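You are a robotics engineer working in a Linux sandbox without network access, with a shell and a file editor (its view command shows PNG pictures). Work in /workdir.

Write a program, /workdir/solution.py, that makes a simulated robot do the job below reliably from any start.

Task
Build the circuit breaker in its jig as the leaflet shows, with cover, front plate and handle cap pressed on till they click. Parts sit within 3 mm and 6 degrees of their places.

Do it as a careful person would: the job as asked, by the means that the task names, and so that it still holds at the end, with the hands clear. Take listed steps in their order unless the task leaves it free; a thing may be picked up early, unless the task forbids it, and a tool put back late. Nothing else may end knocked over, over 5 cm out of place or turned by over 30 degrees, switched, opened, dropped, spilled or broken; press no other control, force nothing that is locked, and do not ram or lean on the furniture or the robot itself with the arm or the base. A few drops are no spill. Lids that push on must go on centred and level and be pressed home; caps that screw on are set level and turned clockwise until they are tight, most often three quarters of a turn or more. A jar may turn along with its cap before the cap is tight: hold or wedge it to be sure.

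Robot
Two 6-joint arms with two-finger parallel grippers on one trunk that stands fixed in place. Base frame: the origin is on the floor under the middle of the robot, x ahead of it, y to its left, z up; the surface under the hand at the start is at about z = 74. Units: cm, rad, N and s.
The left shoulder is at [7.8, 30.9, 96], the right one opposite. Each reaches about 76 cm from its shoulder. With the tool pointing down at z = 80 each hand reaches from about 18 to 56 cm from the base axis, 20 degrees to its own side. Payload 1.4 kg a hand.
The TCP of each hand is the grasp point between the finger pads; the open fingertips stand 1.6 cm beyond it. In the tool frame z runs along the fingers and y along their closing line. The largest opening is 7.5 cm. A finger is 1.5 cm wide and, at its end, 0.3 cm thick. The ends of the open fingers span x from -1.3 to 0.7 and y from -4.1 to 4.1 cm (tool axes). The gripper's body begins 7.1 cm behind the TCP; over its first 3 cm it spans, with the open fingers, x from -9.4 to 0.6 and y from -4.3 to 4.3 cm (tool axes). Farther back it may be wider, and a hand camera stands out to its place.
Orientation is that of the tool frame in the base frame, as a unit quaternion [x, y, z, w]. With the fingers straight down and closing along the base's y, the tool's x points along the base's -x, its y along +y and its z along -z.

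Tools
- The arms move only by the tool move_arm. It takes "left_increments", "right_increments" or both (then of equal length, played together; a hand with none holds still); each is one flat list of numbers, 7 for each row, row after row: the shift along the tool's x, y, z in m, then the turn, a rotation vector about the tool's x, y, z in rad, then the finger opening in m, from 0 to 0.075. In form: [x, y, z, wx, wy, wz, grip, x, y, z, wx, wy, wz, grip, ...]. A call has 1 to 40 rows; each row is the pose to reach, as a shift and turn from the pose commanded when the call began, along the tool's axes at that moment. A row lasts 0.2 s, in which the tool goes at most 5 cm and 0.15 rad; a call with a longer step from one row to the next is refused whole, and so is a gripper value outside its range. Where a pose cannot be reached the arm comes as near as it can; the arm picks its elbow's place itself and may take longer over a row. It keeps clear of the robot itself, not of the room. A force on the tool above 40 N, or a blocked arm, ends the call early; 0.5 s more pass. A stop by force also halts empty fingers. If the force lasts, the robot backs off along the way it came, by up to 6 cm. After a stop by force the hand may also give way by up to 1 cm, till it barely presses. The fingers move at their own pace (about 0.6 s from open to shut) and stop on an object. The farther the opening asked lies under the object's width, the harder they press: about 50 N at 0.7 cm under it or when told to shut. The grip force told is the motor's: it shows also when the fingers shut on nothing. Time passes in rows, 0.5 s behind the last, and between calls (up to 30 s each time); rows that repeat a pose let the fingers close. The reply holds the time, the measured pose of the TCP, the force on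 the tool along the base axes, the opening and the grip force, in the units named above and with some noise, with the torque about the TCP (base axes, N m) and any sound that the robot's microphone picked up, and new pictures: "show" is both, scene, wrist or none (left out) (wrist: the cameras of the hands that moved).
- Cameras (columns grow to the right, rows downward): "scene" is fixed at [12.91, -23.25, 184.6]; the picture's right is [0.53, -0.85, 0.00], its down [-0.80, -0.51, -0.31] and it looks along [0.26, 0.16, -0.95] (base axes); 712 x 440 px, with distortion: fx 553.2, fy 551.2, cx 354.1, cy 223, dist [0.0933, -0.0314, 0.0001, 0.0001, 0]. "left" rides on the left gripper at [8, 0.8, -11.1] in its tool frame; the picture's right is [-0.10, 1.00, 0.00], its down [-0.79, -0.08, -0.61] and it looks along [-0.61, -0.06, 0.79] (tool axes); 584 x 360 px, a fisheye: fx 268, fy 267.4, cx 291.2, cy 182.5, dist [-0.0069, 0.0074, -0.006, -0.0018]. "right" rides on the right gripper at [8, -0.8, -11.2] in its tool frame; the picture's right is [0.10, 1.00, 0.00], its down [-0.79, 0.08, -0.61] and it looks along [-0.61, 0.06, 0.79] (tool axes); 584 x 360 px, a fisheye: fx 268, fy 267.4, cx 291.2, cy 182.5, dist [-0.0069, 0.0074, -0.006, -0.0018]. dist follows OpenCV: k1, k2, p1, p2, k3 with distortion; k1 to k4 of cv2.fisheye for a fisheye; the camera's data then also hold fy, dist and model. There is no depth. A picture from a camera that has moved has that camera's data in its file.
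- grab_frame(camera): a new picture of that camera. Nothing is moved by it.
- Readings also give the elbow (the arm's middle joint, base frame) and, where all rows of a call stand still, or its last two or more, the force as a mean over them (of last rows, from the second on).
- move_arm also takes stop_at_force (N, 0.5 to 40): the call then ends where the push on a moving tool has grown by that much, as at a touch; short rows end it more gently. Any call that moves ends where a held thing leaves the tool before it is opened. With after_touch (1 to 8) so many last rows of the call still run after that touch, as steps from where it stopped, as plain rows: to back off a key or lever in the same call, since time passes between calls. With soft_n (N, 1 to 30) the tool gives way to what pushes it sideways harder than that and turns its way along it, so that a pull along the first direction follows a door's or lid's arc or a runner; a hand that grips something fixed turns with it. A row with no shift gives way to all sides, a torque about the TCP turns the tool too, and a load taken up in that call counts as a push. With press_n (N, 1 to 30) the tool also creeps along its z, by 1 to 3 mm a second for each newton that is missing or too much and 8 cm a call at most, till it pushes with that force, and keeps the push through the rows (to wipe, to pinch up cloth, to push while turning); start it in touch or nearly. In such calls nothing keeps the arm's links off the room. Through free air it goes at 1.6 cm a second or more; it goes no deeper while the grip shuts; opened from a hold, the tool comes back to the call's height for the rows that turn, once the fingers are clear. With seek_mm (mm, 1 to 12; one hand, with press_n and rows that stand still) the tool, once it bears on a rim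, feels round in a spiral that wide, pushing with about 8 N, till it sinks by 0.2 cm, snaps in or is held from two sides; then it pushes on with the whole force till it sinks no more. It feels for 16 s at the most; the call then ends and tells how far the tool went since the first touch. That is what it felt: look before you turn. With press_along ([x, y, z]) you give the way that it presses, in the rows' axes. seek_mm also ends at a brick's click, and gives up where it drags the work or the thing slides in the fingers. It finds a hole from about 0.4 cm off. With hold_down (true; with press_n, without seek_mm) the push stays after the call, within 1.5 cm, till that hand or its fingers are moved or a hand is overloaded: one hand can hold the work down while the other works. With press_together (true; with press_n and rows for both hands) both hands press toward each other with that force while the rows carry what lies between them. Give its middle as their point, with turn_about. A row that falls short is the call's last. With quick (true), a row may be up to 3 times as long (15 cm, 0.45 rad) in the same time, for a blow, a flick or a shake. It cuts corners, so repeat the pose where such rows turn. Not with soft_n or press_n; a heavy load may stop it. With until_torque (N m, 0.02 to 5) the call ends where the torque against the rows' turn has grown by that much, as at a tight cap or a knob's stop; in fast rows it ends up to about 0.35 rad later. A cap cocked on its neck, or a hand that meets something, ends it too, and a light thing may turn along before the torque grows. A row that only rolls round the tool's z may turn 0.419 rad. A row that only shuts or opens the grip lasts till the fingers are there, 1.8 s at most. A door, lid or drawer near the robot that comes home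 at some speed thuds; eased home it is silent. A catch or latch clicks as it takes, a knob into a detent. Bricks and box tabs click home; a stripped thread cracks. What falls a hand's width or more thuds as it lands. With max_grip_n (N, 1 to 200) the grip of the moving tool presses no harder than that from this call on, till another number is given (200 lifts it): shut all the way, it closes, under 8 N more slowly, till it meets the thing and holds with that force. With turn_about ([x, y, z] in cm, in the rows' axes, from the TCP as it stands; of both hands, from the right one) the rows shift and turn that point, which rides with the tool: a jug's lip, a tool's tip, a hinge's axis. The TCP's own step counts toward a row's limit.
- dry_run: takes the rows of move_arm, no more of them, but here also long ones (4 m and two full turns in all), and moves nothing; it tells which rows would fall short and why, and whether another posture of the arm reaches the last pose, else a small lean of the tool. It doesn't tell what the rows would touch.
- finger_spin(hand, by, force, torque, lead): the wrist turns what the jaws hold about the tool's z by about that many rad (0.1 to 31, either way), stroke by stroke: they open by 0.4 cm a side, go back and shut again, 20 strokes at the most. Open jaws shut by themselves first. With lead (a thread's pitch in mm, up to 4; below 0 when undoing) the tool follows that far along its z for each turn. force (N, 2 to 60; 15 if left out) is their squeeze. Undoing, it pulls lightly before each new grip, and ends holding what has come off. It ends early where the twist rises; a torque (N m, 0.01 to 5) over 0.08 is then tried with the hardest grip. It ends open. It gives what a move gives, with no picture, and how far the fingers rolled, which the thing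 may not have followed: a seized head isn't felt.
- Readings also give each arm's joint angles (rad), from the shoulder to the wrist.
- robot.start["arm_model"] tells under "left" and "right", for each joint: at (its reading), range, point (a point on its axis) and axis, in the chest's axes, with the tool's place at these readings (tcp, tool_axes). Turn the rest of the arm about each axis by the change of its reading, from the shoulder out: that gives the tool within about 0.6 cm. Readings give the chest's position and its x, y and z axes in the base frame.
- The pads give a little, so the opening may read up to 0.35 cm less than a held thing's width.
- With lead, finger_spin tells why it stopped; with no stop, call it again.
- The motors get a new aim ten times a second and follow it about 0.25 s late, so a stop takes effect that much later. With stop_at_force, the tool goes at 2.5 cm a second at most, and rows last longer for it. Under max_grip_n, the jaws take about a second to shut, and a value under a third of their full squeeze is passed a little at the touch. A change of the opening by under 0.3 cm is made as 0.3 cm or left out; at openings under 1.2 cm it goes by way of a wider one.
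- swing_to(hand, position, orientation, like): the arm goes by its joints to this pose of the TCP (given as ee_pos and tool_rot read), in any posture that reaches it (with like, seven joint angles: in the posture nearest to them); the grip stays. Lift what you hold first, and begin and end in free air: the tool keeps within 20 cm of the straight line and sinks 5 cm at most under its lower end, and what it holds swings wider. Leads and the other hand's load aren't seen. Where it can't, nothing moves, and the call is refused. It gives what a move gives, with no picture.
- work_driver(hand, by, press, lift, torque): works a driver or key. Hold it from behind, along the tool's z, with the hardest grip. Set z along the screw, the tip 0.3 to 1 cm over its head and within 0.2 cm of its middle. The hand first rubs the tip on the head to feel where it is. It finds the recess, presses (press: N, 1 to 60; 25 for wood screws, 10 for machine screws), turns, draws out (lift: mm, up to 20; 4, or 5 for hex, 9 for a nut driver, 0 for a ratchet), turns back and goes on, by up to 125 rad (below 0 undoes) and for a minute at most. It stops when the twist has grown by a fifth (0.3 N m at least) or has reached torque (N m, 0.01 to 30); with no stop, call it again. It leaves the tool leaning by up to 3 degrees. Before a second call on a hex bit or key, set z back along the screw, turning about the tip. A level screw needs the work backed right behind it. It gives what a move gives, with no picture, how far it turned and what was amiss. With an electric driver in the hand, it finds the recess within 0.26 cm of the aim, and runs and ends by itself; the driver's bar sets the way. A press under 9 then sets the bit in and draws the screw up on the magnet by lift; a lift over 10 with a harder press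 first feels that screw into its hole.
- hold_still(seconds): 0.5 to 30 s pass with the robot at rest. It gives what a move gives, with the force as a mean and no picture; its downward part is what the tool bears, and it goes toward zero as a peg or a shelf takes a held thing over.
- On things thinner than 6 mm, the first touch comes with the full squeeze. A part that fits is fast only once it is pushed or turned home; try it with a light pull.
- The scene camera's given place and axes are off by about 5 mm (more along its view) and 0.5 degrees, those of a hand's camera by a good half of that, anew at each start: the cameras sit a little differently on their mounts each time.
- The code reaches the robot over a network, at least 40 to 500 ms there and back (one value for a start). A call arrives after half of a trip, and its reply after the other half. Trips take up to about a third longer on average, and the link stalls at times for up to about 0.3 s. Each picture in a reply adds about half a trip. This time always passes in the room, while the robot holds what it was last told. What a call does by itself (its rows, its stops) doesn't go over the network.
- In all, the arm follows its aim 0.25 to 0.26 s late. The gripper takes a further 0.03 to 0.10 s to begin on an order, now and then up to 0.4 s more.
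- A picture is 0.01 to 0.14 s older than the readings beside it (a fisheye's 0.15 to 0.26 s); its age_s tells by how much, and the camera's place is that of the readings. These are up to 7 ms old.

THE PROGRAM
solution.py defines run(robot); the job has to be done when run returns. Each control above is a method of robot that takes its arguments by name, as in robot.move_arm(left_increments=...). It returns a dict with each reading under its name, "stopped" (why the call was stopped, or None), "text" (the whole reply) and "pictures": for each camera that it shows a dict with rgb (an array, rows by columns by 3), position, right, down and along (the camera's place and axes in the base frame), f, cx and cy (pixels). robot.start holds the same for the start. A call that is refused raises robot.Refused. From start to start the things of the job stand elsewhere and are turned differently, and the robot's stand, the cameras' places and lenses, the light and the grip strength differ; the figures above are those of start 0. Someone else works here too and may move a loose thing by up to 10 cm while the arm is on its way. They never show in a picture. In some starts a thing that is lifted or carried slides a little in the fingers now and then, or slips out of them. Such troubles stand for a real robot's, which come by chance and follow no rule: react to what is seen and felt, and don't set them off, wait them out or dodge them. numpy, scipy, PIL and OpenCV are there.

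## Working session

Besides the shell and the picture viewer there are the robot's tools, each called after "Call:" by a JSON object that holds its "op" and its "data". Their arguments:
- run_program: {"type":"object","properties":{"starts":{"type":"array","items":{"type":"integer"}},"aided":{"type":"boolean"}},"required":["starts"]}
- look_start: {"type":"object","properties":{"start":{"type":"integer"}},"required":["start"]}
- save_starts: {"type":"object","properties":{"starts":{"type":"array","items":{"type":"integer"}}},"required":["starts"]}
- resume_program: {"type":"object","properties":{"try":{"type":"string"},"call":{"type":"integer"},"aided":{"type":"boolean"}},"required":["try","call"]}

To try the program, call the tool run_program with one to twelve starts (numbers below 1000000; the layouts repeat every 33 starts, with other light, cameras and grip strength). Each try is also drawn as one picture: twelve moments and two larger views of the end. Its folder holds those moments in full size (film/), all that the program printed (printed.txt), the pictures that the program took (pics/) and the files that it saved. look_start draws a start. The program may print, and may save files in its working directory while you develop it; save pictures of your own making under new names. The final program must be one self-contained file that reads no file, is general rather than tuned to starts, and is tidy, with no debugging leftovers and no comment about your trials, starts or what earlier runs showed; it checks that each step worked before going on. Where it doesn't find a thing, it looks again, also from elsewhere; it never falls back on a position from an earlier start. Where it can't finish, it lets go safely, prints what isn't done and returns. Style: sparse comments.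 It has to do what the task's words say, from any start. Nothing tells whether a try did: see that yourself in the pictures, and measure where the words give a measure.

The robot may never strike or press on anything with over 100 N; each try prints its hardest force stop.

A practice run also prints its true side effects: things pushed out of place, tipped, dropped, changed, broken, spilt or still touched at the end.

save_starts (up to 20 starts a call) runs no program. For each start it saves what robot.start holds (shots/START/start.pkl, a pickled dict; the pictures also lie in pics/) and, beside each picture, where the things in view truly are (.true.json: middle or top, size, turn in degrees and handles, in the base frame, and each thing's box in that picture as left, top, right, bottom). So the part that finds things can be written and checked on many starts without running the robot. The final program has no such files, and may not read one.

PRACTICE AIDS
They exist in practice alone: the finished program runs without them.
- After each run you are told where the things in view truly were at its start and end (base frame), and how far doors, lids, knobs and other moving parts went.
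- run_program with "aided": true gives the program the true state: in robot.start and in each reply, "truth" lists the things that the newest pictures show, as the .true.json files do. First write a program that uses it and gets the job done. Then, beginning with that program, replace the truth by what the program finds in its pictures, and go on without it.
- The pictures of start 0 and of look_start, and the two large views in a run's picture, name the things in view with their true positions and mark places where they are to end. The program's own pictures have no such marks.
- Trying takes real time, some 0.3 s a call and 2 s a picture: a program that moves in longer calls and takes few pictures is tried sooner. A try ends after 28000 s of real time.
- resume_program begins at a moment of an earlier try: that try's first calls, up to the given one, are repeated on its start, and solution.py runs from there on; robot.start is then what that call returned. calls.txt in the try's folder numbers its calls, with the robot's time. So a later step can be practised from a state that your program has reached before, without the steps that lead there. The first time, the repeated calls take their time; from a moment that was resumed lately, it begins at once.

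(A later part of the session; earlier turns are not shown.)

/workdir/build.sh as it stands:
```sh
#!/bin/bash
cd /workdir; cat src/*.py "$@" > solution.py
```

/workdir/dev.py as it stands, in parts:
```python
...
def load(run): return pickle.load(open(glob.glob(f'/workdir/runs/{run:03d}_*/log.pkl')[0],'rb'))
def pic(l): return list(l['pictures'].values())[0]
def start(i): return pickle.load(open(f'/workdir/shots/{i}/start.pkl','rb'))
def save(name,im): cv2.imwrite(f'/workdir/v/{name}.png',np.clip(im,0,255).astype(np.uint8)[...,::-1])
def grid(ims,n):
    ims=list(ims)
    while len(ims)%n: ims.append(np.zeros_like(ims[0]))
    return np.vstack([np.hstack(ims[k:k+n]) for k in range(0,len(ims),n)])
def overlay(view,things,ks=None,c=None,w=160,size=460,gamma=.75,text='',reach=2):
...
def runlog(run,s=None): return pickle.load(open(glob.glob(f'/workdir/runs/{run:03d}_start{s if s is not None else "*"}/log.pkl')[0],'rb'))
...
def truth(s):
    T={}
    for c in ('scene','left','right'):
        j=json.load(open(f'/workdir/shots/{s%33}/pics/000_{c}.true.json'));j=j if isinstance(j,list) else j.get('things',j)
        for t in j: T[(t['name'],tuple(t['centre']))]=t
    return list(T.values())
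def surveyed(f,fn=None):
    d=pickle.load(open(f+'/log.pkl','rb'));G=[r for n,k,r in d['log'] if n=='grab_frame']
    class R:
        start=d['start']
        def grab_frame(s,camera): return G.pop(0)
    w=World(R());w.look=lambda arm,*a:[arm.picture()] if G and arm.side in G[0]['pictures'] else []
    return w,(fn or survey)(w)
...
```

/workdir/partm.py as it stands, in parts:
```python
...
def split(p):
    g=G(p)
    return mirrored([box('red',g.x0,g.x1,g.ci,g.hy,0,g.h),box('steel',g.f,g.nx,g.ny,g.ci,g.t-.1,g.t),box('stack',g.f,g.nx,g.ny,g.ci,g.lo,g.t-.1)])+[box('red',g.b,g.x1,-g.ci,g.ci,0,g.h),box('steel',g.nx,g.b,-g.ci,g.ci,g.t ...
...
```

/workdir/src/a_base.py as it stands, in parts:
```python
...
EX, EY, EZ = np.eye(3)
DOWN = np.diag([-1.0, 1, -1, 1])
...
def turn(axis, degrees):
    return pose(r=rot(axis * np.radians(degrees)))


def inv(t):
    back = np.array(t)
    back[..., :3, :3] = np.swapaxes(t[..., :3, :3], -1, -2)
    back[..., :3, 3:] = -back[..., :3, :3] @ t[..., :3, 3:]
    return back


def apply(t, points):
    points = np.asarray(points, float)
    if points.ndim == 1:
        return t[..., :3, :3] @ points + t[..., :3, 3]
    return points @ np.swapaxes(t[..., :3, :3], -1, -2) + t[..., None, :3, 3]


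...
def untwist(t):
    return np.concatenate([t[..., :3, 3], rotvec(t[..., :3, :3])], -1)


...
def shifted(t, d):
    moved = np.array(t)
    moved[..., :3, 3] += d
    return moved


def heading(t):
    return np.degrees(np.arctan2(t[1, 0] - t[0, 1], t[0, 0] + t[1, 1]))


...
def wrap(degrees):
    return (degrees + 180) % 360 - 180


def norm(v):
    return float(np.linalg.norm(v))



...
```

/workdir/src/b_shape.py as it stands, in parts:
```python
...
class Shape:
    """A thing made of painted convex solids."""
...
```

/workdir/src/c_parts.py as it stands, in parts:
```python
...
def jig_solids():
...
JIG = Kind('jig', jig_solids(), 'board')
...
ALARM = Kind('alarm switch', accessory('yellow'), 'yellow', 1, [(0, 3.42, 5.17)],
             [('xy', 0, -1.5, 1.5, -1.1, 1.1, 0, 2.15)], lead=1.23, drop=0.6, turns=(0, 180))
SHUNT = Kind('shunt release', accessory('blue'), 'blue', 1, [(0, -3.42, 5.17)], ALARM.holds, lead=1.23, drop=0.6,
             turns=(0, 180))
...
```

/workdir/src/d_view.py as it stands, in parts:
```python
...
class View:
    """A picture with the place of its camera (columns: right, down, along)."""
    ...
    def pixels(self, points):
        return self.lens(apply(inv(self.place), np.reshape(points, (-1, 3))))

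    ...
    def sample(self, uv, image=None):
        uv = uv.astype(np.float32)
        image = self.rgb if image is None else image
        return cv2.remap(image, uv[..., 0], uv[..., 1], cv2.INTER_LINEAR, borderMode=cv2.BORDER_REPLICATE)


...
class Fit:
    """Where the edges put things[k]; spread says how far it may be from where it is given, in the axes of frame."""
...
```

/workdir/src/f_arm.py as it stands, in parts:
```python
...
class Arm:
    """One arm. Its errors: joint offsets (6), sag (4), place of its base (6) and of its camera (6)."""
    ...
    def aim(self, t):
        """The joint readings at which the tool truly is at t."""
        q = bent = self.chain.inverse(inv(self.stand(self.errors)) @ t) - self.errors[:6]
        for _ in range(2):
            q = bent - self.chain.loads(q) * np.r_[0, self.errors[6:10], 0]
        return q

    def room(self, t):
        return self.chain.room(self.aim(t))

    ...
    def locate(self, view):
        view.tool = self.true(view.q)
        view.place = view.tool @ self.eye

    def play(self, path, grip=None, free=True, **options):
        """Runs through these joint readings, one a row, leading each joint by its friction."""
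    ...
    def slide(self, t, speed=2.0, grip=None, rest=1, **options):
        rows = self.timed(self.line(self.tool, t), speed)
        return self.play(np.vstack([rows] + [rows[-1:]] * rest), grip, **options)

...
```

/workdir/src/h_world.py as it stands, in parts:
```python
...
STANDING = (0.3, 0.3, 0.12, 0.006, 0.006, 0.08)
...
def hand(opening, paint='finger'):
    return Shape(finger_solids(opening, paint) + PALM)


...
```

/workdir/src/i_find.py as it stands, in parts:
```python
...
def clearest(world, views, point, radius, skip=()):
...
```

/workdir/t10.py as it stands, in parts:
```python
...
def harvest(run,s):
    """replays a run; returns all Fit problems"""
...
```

View /workdir/v/a.png

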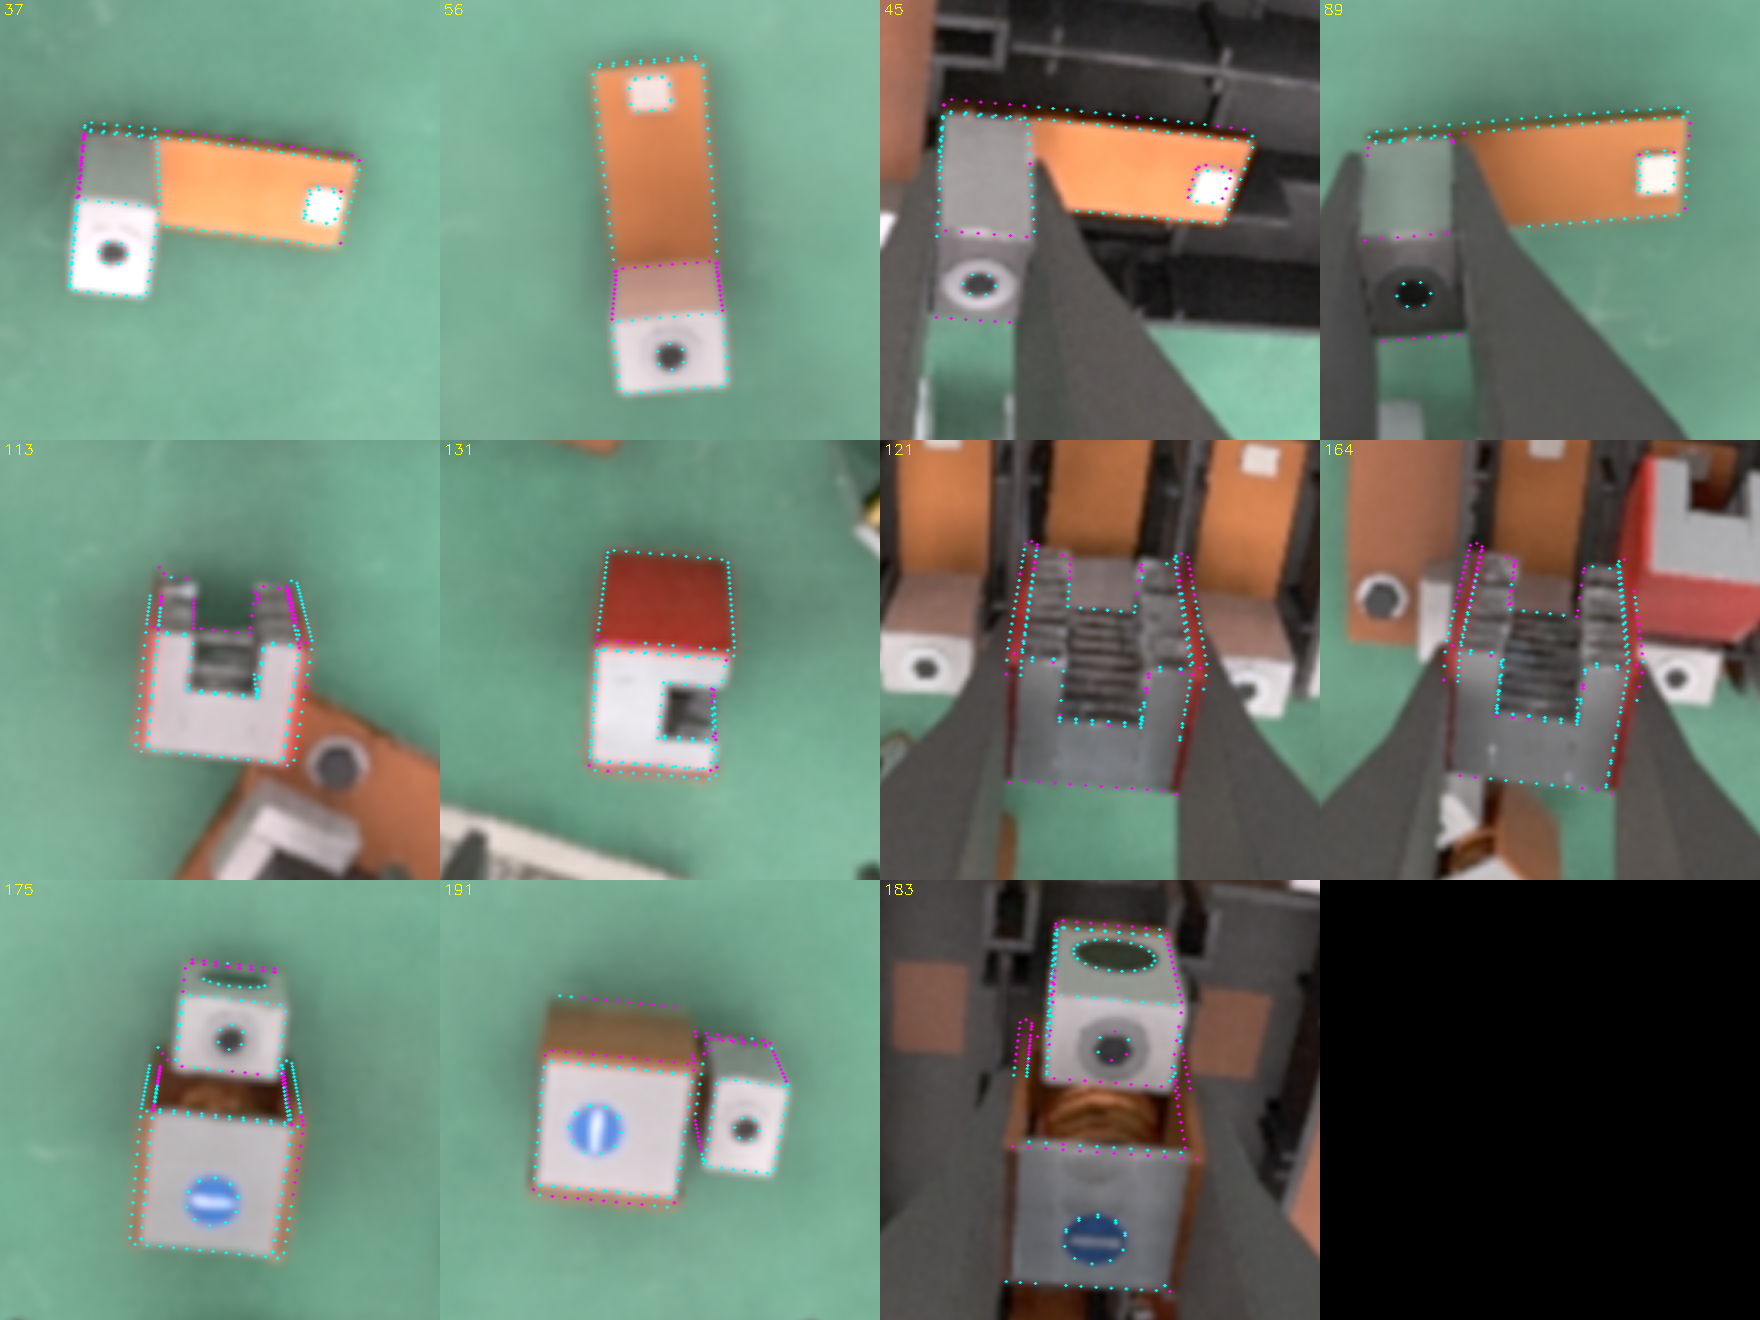

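```bash
cd /workdir && export OMP_NUM_THREADS=1 OPENBLAS_NUM_THREADS=1 && cat > t15.py <<'E'
from t10 import *
S=jig_solids()
isbase=[p=='black' or (p=='board' and np.ptp(v[:,2])<.05) for p,v in S]
BASE=Shape([s for s,b in zip(S,isbase) if b]);BOARD=Shape([s for s,b in zip(S,isbase) if not b])
for s in (15,26):
    H=harvest(12,s)
    for f in H:
        if f['things'][f['k']][0] is JIG.shape:
            others=[t for i,t in enumerate(f['things']) if i!=f['k']];T=f['place']
            sp=(.3,.3,.002,.0002,.0002,.03)
            a=Fit(f['view'],[(BASE,T),(BOARD,T)]+others,0,sp,(4,3,2,2));b=Fit(f['view'],[(BOARD,T),(BASE,T)]+others,0,sp,(4,3,2,2))
            d=untwist(inv(b.place)@a.place)
            print(s,f['n'],d[:2],'%.2f'%np.degrees(d[5]),'%.2f %.2f'%(a.score,b.score),int(a.seen),int(b.seen))
E
python t15.py
```

```text
15 42 [-0.002 -0.001] -0.01 0.81 0.65 951 310
15 45 [-0.006 -0.002] 0.00 0.81 0.62 914 316
15 53 [0.006 0.023] 0.07 0.77 0.67 926 357
15 72 [-0.008  0.024] 0.10 0.79 0.83 936 218
15 75 [0.002 0.032] 0.11 0.78 0.77 971 156
15 81 [-0.011  0.002] -0.01 0.77 0.74 1005 264
15 100 [-0.018 -0.034] 0.09 0.83 0.79 631 350
15 103 [-0.028 -0.025] 0.03 0.84 0.84 616 355
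15 111 [-0.047 -0.022] -0.13 0.75 0.82 685 360
15 118 [-0.022 -0.006] -0.24 0.73 0.82 585 193
15 121 [-0.029  0.002] -0.28 0.72 0.87 589 193
15 129 [-0.022 -0.008] -0.17 0.76 0.77 684 199
15 136 [-0.016 -0.005] -0.16 0.72 0.81 868 267
15 139 [-0.017 -0.004] -0.07 0.73 0.78 898 269
15 145 [ 0.021 -0.029] 0.03 0.74 0.76 917 288
15 164 [ 0.017 -0.008] -0.09 0.74 0.86 521 175
15 167 [ 0.013 -0.007] -0.06 0.74 0.84 552 162
15 173 [0.022 0.   ] -0.25 0.75 0.89 640 182
15 180 [ 0.028 -0.014] -0.07 0.78 0.85 536 385
15 183 [ 0.029 -0.013] -0.09 0.79 0.84 495 384
15 189 [ 0.016 -0.022] -0.11 0.69 0.85 652 380
15 196 [ 0.008 -0.014] 0.03 0.74 0.77 613 122
15 199 [ 0.006 -0.003] 0.12 0.75 0.82 588 107
15 207 [ 0.021 -0.008] -0.03 0.70 0.81 565 177
15 215 [ 0.025 -0.014] -0.11 0.73 0.70 556 361
15 218 [ 0.048 -0.029] -0.10 0.75 0.64 522 358
15 224 [ 0.051 -0.034] -0.11 0.71 0.81 507 346
end ('splitter pack', 1) no free way for the left hand
26 42 [-0.011  0.001] -0.02 0.80 0.64 832 316
26 45 [-0.002 -0.005] -0.09 0.81 0.68 840 295
26 53 [-0.018  0.02 ] -0.07 0.76 0.67 933 307
26 60 [-0.028  0.03 ] -0.01 0.85 0.87 947 268
26 63 [-0.028  0.035] 0.04 0.84 0.83 998 236
26 71 [-0.     0.037] -0.03 0.79 0.81 1081 233
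26 78 [0.009 0.011] 0.03 0.76 0.76 804 135
26 81 [-0.004 -0.002] 0.07 0.68 0.87 841 80
26 89 [-0.01   0.012] 0.09 0.73 0.75 891 150
26 96 [-0.031  0.005] 0.04 0.80 0.93 548 192
26 99 [-0.026  0.007] 0.05 0.78 0.88 548 198
26 107 [-0.009  0.008] -0.03 0.70 0.89 583 195
```

```bash
cd /workdir
cat > x5.py <<'E'


def run(robot):
    global SLIDING
    arm=Arm(robot,'right');rng=np.random.default_rng(int(robot.start['right_ee_pos'][0]*100))
    out=TAP.extra['out']=[]
    for p in range(2):
        at=np.array([rng.uniform(36,48),rng.uniform(-24,-4),88.]);lean=rng.choice([0,0,20,35]);roll=rng.choice([0,90,-70])
        goal=shifted(turn(EY,-lean)@DOWN@turn(EZ,roll),at)
        if arm.room(shifted(goal,EZ*3))<.05: goal=shifted(turn(EY,-25)@DOWN,(40,-15,88))
        arm.slide(goal,3)
        keep,SLIDING=SLIDING,SLIDING*0
        for name in 'ABCDE':
            for n in range(9):
                t=shifted(goal,np.r_[rng.normal(0,.1,2),0]);q=arm.aim(t);up=lambda h:arm.aim(shifted(t,EZ*h))
                ex=np.array([.025,0,0,0,.025,.025]);rad=arm.aim(shifted(t,np.r_[(at-arm.chain.base)[:2]/35*1.2,0]))-q
                if name=='A': path=[up(1.5),up(2)+ex-rad,up(2)+ex-rad,up(1.8)+(ex-rad)/2,up(1.5),up(1.5)]+[up(h) for h in(1.1,.7,.35,0,0)]
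                if name=='B': path=[up(1.5),up(3)+ex+rad,up(3)+ex+rad,up(3)+(ex+rad)/2,up(3)]+[up(h) for h in(2.5,2,1.5,1,.5,0,0)]
                if name=='C': path=[up(1.5),up(2.5)+ex-rad]+[up(2.5*s)+(ex-rad)*s for s in(1,.8,.6,.4,.2,0,0)]
                if name=='D': path=[up(1.5),up(2.5)+ex+rad]+[up(2.5*s)+(ex+rad)*s for s in(1,.8,.6,.4,.2,0,0)]
                if name=='E': path=[up(1.2),up(2)+ex,up(2)+ex,up(2),up(1.),up(0),up(0)]
                arm.play(np.array(path),free=False)
                out.append((p,name,t,q,arm.reading,arm.q))
        SLIDING=keep
E
./build.sh x5.py devlog.py
```

```text
(no output)
```

Call:
{"op": "run_program", "data": {"starts": [15,26,5,7]}}

```text
start 15: the program ran to its end; ended at 243 s after 92 calls; force stops 0; side effects: none; picture: runs/014_start15/film.png
truly, at the start (base frame, cm): fixed contact middle [39.4, 1.5, 75.7], turned -110.0 degrees; splitter pack middle [52.7, -4.3, 76.0], turned -162.0 degrees; trip unit middle [41.4, -47.7, 76.2], turned 64.0 degrees; fixed contact middle [45.8, 28.0, 75.7], turned -145.0 degrees; splitter pack middle [64.9, 6.0, 76.0], turned 57.0 degrees; trip unit middle [54.9, -19.3, 76.2], turned -50.0 degrees; fixed contact middle [52.5, 9.0, 75.7], turned 155.0 degrees; splitter pack middle [28.4, -6.5, 76.0], turned -158.0 degrees; trip unit middle [47.1, -29.9, 76.2], turned -77.0 degrees; contact crossbar middle [28.2, 2.2, 75.3], turned -146.0 degrees; toggle mechanism middle [46.8, -0.4, 77.8], turned 162.0 degrees; alarm switch middle [54.7, -27.1, 75.1], turned 32.0 degrees; shunt release middle [38.0, -57.6, 75.1], turned -155.0 degrees; phase barrier middle [36.1, 19.0, 77.3], turned 0.0 degrees; phase barrier middle [38.7, 19.0, 77.3], turned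 0.0 degrees; phase barrier middle [41.3, 19.0, 77.3], turned 0.0 degrees
truly, at the end (base frame, cm): fixed contact middle [39.4, 1.5, 75.7], turned -110.0 degrees; splitter pack middle [52.7, -4.3, 76.0], turned -162.0 degrees; trip unit middle [41.4, -47.7, 76.2], turned 64.0 degrees; fixed contact middle [45.8, 28.0, 75.7], turned -145.0 degrees; splitter pack middle [64.9, 6.0, 76.0], turned 57.0 degrees; trip unit middle [54.9, -19.3, 76.2], turned -50.0 degrees; fixed contact middle [52.5, 9.0, 75.7], turned 155.0 degrees; splitter pack middle [28.4, -6.5, 76.0], turned -158.0 degrees; trip unit middle [47.1, -29.9, 76.2], turned -77.0 degrees; contact crossbar middle [28.2, 2.2, 75.3], turned -146.0 degrees; toggle mechanism middle [46.8, -0.4, 77.8], turned 162.0 degrees; alarm switch middle [54.7, -27.1, 75.1], turned 32.0 degrees; shunt release middle [38.0, -57.6, 75.1], turned -155.0 degrees; phase barrier middle [36.1, 19.0, 77.3], turned 0.0 degrees; phase barrier middle [38.7, 19.0, 77.3], turned 0.0 degrees; phase barrier middle [41.3, 19.0, 77.3], turned 0.0 degrees
calls 92 pictures 0 real 167 cpu 1

start 26: the program ran to its end; ended at 239 s after 92 calls; force stops 0; side effects: none; picture: runs/014_start26/film.png
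truly, at the start (base frame, cm): fixed contact middle [43.0, 1.6, 75.7], turned -83.0 degrees; splitter pack middle [43.6, -25.3, 76.0], turned -141.0 degrees; trip unit middle [51.9, -22.1, 76.2], turned -95.0 degrees; fixed contact middle [39.8, 8.8, 75.7], turned 19.0 degrees; splitter pack middle [45.6, 6.7, 76.0], turned 169.0 degrees; trip unit middle [43.8, -33.1, 76.2], turned 44.0 degrees; fixed contact middle [25.5, -12.3, 75.7], turned -149.0 degrees; splitter pack middle [52.7, 8.9, 76.0], turned -17.0 degrees; trip unit middle [32.6, -54.3, 76.2], turned 172.0 degrees; contact crossbar middle [29.8, 5.7, 75.3], turned -23.0 degrees; toggle mechanism middle [36.8, 32.5, 77.8], turned -116.0 degrees; alarm switch middle [39.6, -49.1, 75.1], turned -170.0 degrees; shunt release middle [52.6, -45.2, 75.1], turned 95.0 degrees; phase barrier middle [36.1, 24.0, 77.3], turned 0.0 degrees; phase barrier middle [38.7, 24.0, 77.3], turned 0.0 degrees; phase barrier middle [41.3, 24.0, 77.3], turned 0.0 degrees
truly, at the end (base frame, cm): fixed contact middle [43.0, 1.6, 75.7], turned -83.0 degrees; splitter pack middle [43.6, -25.3, 76.0], turned -141.0 degrees; trip unit middle [51.9, -22.1, 76.2], turned -95.0 degrees; fixed contact middle [39.8, 8.8, 75.7], turned 19.0 degrees; splitter pack middle [45.6, 6.7, 76.0], turned 169.0 degrees; trip unit middle [43.8, -33.1, 76.2], turned 44.0 degrees; fixed contact middle [25.5, -12.3, 75.7], turned -149.0 degrees; splitter pack middle [52.7, 8.9, 76.0], turned -17.0 degrees; trip unit middle [32.6, -54.3, 76.2], turned 172.0 degrees; contact crossbar middle [29.8, 5.7, 75.3], turned -23.0 degrees; toggle mechanism middle [36.8, 32.5, 77.8], turned -116.0 degrees; alarm switch middle [39.6, -49.1, 75.1], turned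 -170.0 degrees; shunt release middle [52.6, -45.2, 75.1], turned 95.0 degrees; phase barrier middle [36.1, 24.0, 77.3], turned 0.0 degrees; phase barrier middle [38.7, 24.0, 77.3], turned 0.0 degrees; phase barrier middle [41.3, 24.0, 77.3], turned 0.0 degrees
calls 92 pictures 0 real 165 cpu 1

start 5: the program ran to its end; ended at 244 s after 92 calls; force stops 0; side effects: none; picture: runs/014_start5/film.png
truly, at the start (base frame, cm): fixed contact middle [55.6, 3.2, 75.7], turned 94.0 degrees; splitter pack middle [25.0, 1.9, 76.0], turned 19.0 degrees; trip unit middle [58.6, -49.0, 76.2], turned -96.0 degrees; fixed contact middle [57.5, 13.9, 75.7], turned -93.0 degrees; splitter pack middle [46.6, 7.1, 76.0], turned -41.0 degrees; trip unit middle [26.3, -22.9, 76.2], turned -112.0 degrees; fixed contact middle [54.4, -9.2, 75.7], turned 9.0 degrees; splitter pack middle [51.6, 23.9, 76.0], turned 168.0 degrees; trip unit middle [55.2, -22.5, 76.2], turned 63.0 degrees; contact crossbar middle [32.7, -4.1, 75.3], turned 81.0 degrees; toggle mechanism middle [27.8, 20.3, 77.8], turned 0.0 degrees; alarm switch middle [52.2, -32.8, 75.1], turned 55.0 degrees; shunt release middle [51.3, -43.7, 75.1], turned 25.0 degrees; phase barrier middle [36.1, 14.0, 77.3], turned 0.0 degrees; phase barrier middle [38.7, 14.0, 77.3], turned 0.0 degrees; phase barrier middle [41.3, 14.0, 77.3], turned 0.0 degrees
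truly, at the end (base frame, cm): fixed contact middle [55.6, 3.2, 75.7], turned 94.0 degrees; splitter pack middle [25.0, 1.9, 76.0], turned 19.0 degrees; trip unit middle [58.6, -49.0, 76.2], turned -96.0 degrees; fixed contact middle [57.5, 13.9, 75.7], turned -93.0 degrees; splitter pack middle [46.6, 7.1, 76.0], turned -41.0 degrees; trip unit middle [26.3, -22.9, 76.2], turned -112.0 degrees; fixed contact middle [54.4, -9.2, 75.7], turned 9.0 degrees; splitter pack middle [51.6, 23.9, 76.0], turned 168.0 degrees; trip unit middle [55.2, -22.5, 76.2], turned 63.0 degrees; contact crossbar middle [32.7, -4.1, 75.3], turned 81.0 degrees; toggle mechanism middle [27.8, 20.3, 77.8], turned 0.0 degrees; alarm switch middle [52.2, -32.8, 75.1], turned 55.0 degrees; shunt release middle [51.3, -43.7, 75.1], turned 25.0 degrees; phase barrier middle [36.1, 14.0, 77.3], turned 0.0 degrees; phase barrier middle [38.7, 14.0, 77.3], turned 0.0 degrees; phase barrier middle [41.3, 14.0, 77.3], turned 0.0 degrees
calls 92 pictures 0 real 171 cpu 1

start 7: the program ran to its end; ended at 245 s after 92 calls; force stops 0; side effects: none; picture: runs/014_start7/film.png
truly, at the start (base frame, cm): fixed contact middle [56.2, 13.1, 75.7], turned -123.0 degrees; splitter pack middle [65.7, 14.7, 76.0], turned -61.0 degrees; trip unit middle [58.8, -25.5, 76.2], turned 126.0 degrees; fixed contact middle [42.1, 14.3, 75.7], turned -28.0 degrees; splitter pack middle [28.2, 16.5, 76.0], turned -98.0 degrees; trip unit middle [50.8, -34.3, 76.2], turned 126.0 degrees; fixed contact middle [64.7, 29.4, 75.7], turned -180.0 degrees; splitter pack middle [46.5, 5.4, 76.0], turned -163.0 degrees; trip unit middle [49.4, -23.8, 76.2], turned -105.0 degrees; contact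 crossbar middle [29.9, -4.9, 75.3], turned -111.0 degrees; toggle mechanism middle [61.6, -5.3, 77.8], turned -30.0 degrees; alarm switch middle [59.7, -11.8, 75.1], turned -27.0 degrees; shunt release middle [52.3, -45.0, 75.1], turned -73.0 degrees; phase barrier middle [41.1, 24.0, 77.3], turned 0.0 degrees; phase barrier middle [43.7, 24.0, 77.3], turned 0.0 degrees; phase barrier middle [46.3, 24.0, 77.3], turned 0.0 degrees
truly, at the end (base frame, cm): fixed contact middle [56.2, 13.1, 75.7], turned -123.0 degrees; splitter pack middle [65.7, 14.7, 76.0], turned -61.0 degrees; trip unit middle [58.8, -25.5, 76.2], turned 126.0 degrees; fixed contact middle [42.1, 14.3, 75.7], turned -28.0 degrees; splitter pack middle [28.2, 16.5, 76.0], turned -98.0 degrees; trip unit middle [50.8, -34.3, 76.2], turned 126.0 degrees; fixed contact middle [64.7, 29.4, 75.7], turned -180.0 degrees; splitter pack middle [46.5, 5.4, 76.0], turned -163.0 degrees; trip unit middle [49.4, -23.8, 76.2], turned -105.0 degrees; contact crossbar middle [29.9, -4.9, 75.3], turned -111.0 degrees; toggle mechanism middle [61.6, -5.3, 77.8], turned -30.0 degrees; alarm switch middle [59.7, -11.8, 75.1], turned -27.0 degrees; shunt release middle [52.3, -45.0, 75.1], turned -73.0 degrees; phase barrier middle [41.1, 24.0, 77.3], turned 0.0 degrees; phase barrier middle [43.7, 24.0, 77.3], turned 0.0 degrees; phase barrier middle [46.3, 24.0, 77.3], turned 0.0 degrees
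calls 92 pictures 0 real 164 cpu 1
```

```bash
cd /workdir && export OMP_NUM_THREADS=1 OPENBLAS_NUM_THREADS=1 && cat > t16.py <<'E'
from dev import *
R={}
for s in (15,26,5,7):
    out=runlog(14,s)['extra']['out']
    for p in (0,1):
        line=[]
        for name in 'ABCDE':
            o=[x for x in out if x[:2]==(p,name)][1:]
            e=np.array([(x[4]-x[2])[:3,3] for x in o]);j=np.array([x[5]-x[3] for x in o])*1000
            R.setdefault(name,[]).append((e.std(0,ddof=1),j.std(0,ddof=1),j.mean(0)))
            line.append(name+str(e.std(0,ddof=1).round(2)))
        print(s,p,*line)
for n,v in R.items(): print(n,np.sqrt(np.mean([a**2 for a,b,c in v],0)),np.sqrt(np.mean([b**2 for a,b,c in v],0)).round(1))
out=runlog(14,15)['extra']['out']
for x in out[:27]: print(x[1],((x[5]-x[3])*1000).round(1),(x[4]-x[2])[:3,3])
E
python t16.py
```

```text
15 0 A[0.03 0.06 0.08] B[0.04 0.03 0.06] C[0.05 0.06 0.07] D[0.06 0.05 0.07] E[0.06 0.04 0.05]
15 1 A[0.06 0.04 0.04] B[0.07 0.08 0.1 ] C[0.06 0.05 0.1 ] D[0.07 0.05 0.07] E[0.04 0.09 0.1 ]
26 0 A[0.05 0.03 0.08] B[0.08 0.05 0.06] C[0.15 0.07 0.18] D[0.05 0.06 0.05] E[0.06 0.06 0.09]
26 1 A[0.05 0.05 0.07] B[0.04 0.06 0.05] C[0.12 0.06 0.1 ] D[0.07 0.06 0.11] E[0.05 0.04 0.07]
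5 0 A[0.05 0.03 0.08] B[0.05 0.04 0.07] C[0.08 0.07 0.05] D[0.04 0.02 0.07] E[0.1  0.09 0.27]
5 1 A[0.05 0.04 0.06] B[0.03 0.04 0.04] C[0.07 0.04 0.09] D[0.07 0.05 0.05] E[0.09 0.08 0.09]
7 0 A[0.03 0.03 0.04] B[0.03 0.02 0.03] C[0.03 0.03 0.03] D[0.03 0.02 0.02] E[0.05 0.03 0.08]
7 1 A[0.04 0.04 0.02] B[0.05 0.02 0.08] C[0.1  0.04 0.06] D[0.05 0.04 0.08] E[0.08 0.05 0.18]
A [0.047 0.04  0.062] [1.4 2.5 3.8 4.2 2.2 2.3]
B [0.051 0.046 0.065] [1.7 2.6 4.  4.1 2.4 2. ]
C [0.092 0.053 0.094] [2.  2.6 3.2 4.2 3.1 3. ]
D [0.057 0.048 0.069] [1.9 2.6 3.6 4.3 2.9 2.3]
E [0.069 0.064 0.135] [2.3 3.1 4.5 4.2 2.9 2.6]
A [ 6.4 -7.8 -2.7  5.6  2.7  2.1] [-0.012  0.192  0.29 ]
A [ 7.  -8.7 -5.1 10.6  9.2  3.9] [0.014 0.109 0.33 ]
A [ 6.8 -9.3 -2.8  3.5  6.6  5.5] [0.069 0.161 0.38 ]
A [ 8.  -5.4 -6.6  9.8  8.1  5.3] [0.039 0.17  0.28 ]
A [ 7.7 -9.7 -7.5 13.1  6.1  2.5] [0.02  0.192 0.41 ]
A [ 5.2 -6.7 -1.   4.7  6.2  1.5] [-0.026  0.08   0.2  ]
A [  3.2 -10.6   0.4   4.3   6.5   2.1] [-0.01   0.002  0.29 ]
A [ 5.6 -6.6  1.2 -0.1  7.9  4.2] [0.003 0.073 0.19 ]
A [ 9.  -7.7 -2.   3.8 11.5  6.4] [0.031 0.149 0.29 ]
B [  5.9 -10.   -1.9  10.4   5.2   4.2] [-0.086  0.104  0.27 ]
B [ 5.9 -8.7 -0.6  3.9  8.1  4.4] [0.002 0.079 0.27 ]
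B [ 4.2 -8.8  1.5  3.7  3.9  4.2] [-0.066  0.07   0.21 ]
B [ 3.3 -7.2 -2.5  4.8  2.7  4.9] [0.039 0.085 0.28 ]
B [ 7.6 -2.7 -2.9  3.4  7.8  5. ] [0.021 0.154 0.15 ]
B [ 3.7 -6.4  3.9 -3.5  3.7  2. ] [-0.028  0.065  0.14 ]
B [  7.1 -10.6  -0.8   8.2   9.2   4. ] [-0.066  0.086  0.28 ]
B [ 5.9 -6.9 -2.3  5.2  8.2  1.5] [0.009 0.084 0.24 ]
B [ 3.3 -7.6 -3.6  6.4  5.   2.8] [0.053 0.052 0.3  ]
C [  9.4 -16.4   0.6   9.9  11.7   6.7] [-0.106  0.113  0.41 ]
C [ 6.  -9.8  3.5 -0.1  9.8  3.9] [-0.043  0.041  0.22 ]
C [ 3.1 -9.5 -0.7  6.4  3.2  3.3] [-0.033  0.049  0.27 ]
C [  9.6 -10.1  -2.2   9.8  13.7   6.7] [-0.05   0.103  0.29 ]
C [ 5.7 -5.2  1.3 -2.6  3.7 -0.5] [-0.004  0.153  0.17 ]
C [ 6.6 -6.5  2.3 -1.8  5.8  5.7] [-0.019  0.139  0.18 ]
C [  5.6 -11.1  -0.9   6.1  11.3   0. ] [-0.003  0.011  0.32 ]
C [  9.  -13.3   3.3  -0.8  10.8   4.6] [-0.024  0.14   0.36 ]
C [  3.5 -10.5   0.7   9.5   4.1  -0.7] [-0.144  0.021  0.2  ]
```

```bash
cd /workdir && export OMP_NUM_THREADS=1 OPENBLAS_NUM_THREADS=1
ls v | head -100; cat fitpart.py | head -40; python - <<'E'
import pickle,glob
L=pickle.load(open(glob.glob('/workdir/runs/008_*/log.pkl')[0],'rb'))
print(type(L),len(L)); print([ (l.get('tag')) for l in L if l.get('pictures')])
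E
```

```text
a.png
b.png
m0.png
m12.png
m18.png
m6.png
from partm import *
from xlib import Kin
import json
st=start(37);L=load(8);F=Shape(fingers(7.5))
OFF=dict(right=[-0.77,0.94,-1.5,2.08,-0.59,-2.04],left=[2.11,-3.17,5.66,-6.15,2.15,-1.84])
POS=dict(trip=[(49.9,-28.2,28)],shunt=[(57.9,-30.4,60)],alarm=[(53.7,-44.8,144)],plate=[(30.5,-39.5,None)],cover=[(38.5,-23,None)],fixed=[(32.7,38,149),(57,39.4,-152)],split=[(45.6,38.3,177)],rack=[(45,29,-90)],cap=[(29.5,30,None)],cross=[(33.7,21,-8)],toggle=[(44.6,13.6,72)])
def gather(n,P):
    sh=Shape(M[n][0](P),.2);obs=[]
    for l in L:
        if l['tag']!=n: continue
        h=list(l['pictures'])[0];v=View(pic(l));K=Kin(st,h);tool=tool_of(l,h);q=l['q'][h]
        D=pose(*K.fk(q+np.radians(OFF[h]))[:2])@inv(pose(*K.fk(q)[:2]));v.place=D@v.told
        x,y,yaw=min(POS[n],key=lambda p:norm(tool[:2,3]-p[:2]))
        Ts=[pose((x,y,74))@turn(EZ,a) for a in ([yaw+90] if yaw is not None else range(0,360,8))]
        oth=[(F,D@tool)];s,T=search(v,sh,Ts,2.5,oth)[0]
        T0=pose(T[:3,3],turn(EZ,heading(T))[:3,:3])
        T,sc=refine(v,[(sh,T0)]+oth,0,(6,5,4,3),sig=(1,1,1,.02,.02,.1))
        obs.append(dict(view=v,T=T,T0=T0,sig=(1,1,1,.02,.02,.1),others=oth,h=h,q=q,tool=tool,s=s,world=Ts[0] if yaw is not None else None))
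    print(n,[round(float(o['s']),2) for o in obs],[int(heading(o['T'])) for o in obs])
    return obs
def run(n,rounds=(5,4,3,3,2,2)):
    b,P,fix=M[n];obs=gather(n,P)
    P=bundle(b,P,obs,[k for k in P if k not in fix],rounds=rounds,step=.15,sigP=.2)
    for o in obs:o.pop('ol')
    pickle.dump((P,obs),open(f'/workdir/fit_{n}.pkl','wb'))
    sh=Shape(b(P),.2)
    return [overlay(o['view'],[(sh,o['T'])]+o['others'],[0],w=sh.radius*2.1*268/norm(apply(o['T'],sh.centre)-o['view'].place[:3,3]),size=370) for o in [obs[int(k)] for k in np.linspace(0,len(obs)-1,5)]]
if __name__=='__main__':
    save('a',grid([i for n in sys.argv[1:] for i in run(n)],5))
<class 'list'> 105
['trip', 'trip', 'trip', 'trip', 'trip', 'trip', 'trip', 'trip', 'shunt', 'shunt', 'shunt', 'shunt', 'shunt', 'shunt', 'alarm', 'alarm', 'alarm', 'alarm', 'alarm', 'alarm', 'plate', 'plate', 'plate', 'plate', 'plate', 'plate', 'plate', 'plate', 'plate', 'plate', 'cover', 'cover', 'cover', 'cover', 'cover', 'cover', 'cover', 'cover', 'cover', 'cover', 'fixed', 'fixed', 'fixed', 'fixed', 'fixed', 'fixed', 'fixed', 'fixed', 'fixed', 'fixed', 'split', 'split', 'split', 'split', 'split', 'split', 'split', 'split', 'split', 'split', 'rack', 'rack', 'rack', 'rack', 'rack', 'rack', 'rack', 'rack', 'rack', 'rack', 'cap', 'cap', 'cap', 'cap', 'cap', 'cap', 'cap', 'cap', 'cap', 'cap', 'cross', 'cross', 'cross', 'cross', 'cross', 'cross', 'cross', 'cross', 'cross', 'cross', 'toggle', 'toggle', 'toggle', 'toggle', 'toggle', 'toggle', 'toggle', 'toggle', 'toggle', 'fixed', 'fixed', 'fixed', 'fixed', 'fixed', 'fixed']
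```

```bash
cd /workdir && export OMP_NUM_THREADS=1 OPENBLAS_NUM_THREADS=1 && cat > t17.py <<'E'
from dev import *
import glob
# plan views of the accessories' tops from survey pictures, in the part frame given by the truth yaw
ims={'alarm switch':[],'shunt release':[]}
for f in sorted(glob.glob('runs/011_*'))[:8]:
    s=int(f.split('start')[1]);w,views=surveyed(f)
    d=pickle.load(open(f'stock/{s}.pkl','rb'))
    for a,(e,m) in zip(w.arms,d['arms']): a.errors,a.mount=e,m
    for v in views: v.arm.locate(v)
    for kind in (ALARM,SHUNT):
        T=[p for k,p in d['things'] if k==kind.name];tr=[t for t in truth(s) if t['name']==kind.name]
        if not T or not tr: continue
        T=T[0]
        if abs(wrap(heading(T)-tr[0]['yaw']-90))>90: T=T@turn(EZ,180)
        v=clearest(w,views,apply(T,(0,0,1)),2)[0]
        T=Fit(v,[(kind.shape,T)],0,STANDING,(4,3,2,2)).place
        x,y=np.meshgrid(np.linspace(1.7,-1.7,170),np.linspace(1.3,-1.3,130),indexing='ij')
        ims[kind.name].append(v.sample(v.pixels(apply(T,np.stack([x,y,0*x+2.15],-1).reshape(-1,3))).reshape(170,130,2)))
save('a',grid([i for l in ims.values() for i in l+[l[0]*0]*(8-len(l))+[np.mean(l,0)]],9))
E
python t17.py
```

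```text
(no output)
```

View /workdir/v/a.png

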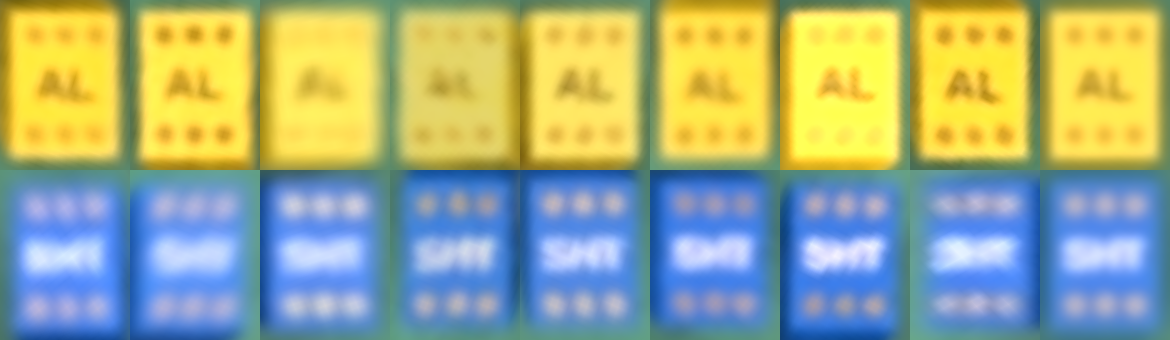

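```bash
cd /workdir && export OMP_NUM_THREADS=1 OPENBLAS_NUM_THREADS=1 && cat > t18.py <<'E'
from dev import *
L=load(8);ims=[]
for l in L:
    if l['tag']=='cap':
        v=View(pic(l));r,g,b=np.moveaxis(v.rgb,-1,0);m=((r>1.9*g)&(r>70)).astype(np.uint8)
        n,lab,st,c=cv2.connectedComponentsWithStats(m);k=1+np.argmin(np.linalg.norm(c[1:]-(292,150),axis=1)+1e3*(st[1:,4]<200))
        ims.append(overlay(v,[],[],c=c[k],w=70,size=240,gamma=1))
save('a',grid(ims,5))
E
python t18.py; grep -h "out of reach" -r runs/*/calls.txt | head -3; python - <<'E'
import pickle,glob
for f in sorted(glob.glob('/workdir/runs/01*/log.pkl')):
    d=pickle.load(open(f,'rb'))
    for i,(n,k,r) in enumerate(d['log']):
        if 'reach' in r['text'] or 'limit' in r['text']: print(f,i,[l for l in r['text'].split('\n') if 'reach' in l or 'limit' in l],r['stopped'])
E
```

```text
/workdir/runs/013_start15/log.pkl 130 ['right hand out of reach, approached as far as the arm can: row 14 (row 14: the arm would meet the other arm; short by 0.2 cm and 0.087 rad)'] None
/workdir/runs/013_start15/log.pkl 131 ['right hand out of reach, approached as far as the arm can: row 1 (row 1: the arm would meet the other arm; short by 0.6 cm and 0.017 rad)'] None
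/workdir/runs/013_start15/log.pkl 132 ['right hand out of reach, approached as far as the arm can: row 5 (row 5: the arm would meet the other arm; short by 0.3 cm and 0.07 rad)'] None
/workdir/runs/013_start15/log.pkl 135 ['right hand out of reach, approached as far as the arm can: row 1 (row 1: the arm would meet the other arm; short by 0.4 cm and 0.017 rad)'] None
/workdir/runs/013_start15/log.pkl 136 ['right hand out of reach, approached as far as the arm can: row 1 (row 1: the arm would meet the other arm; short by 0.5 cm and 0.017 rad)'] None
```

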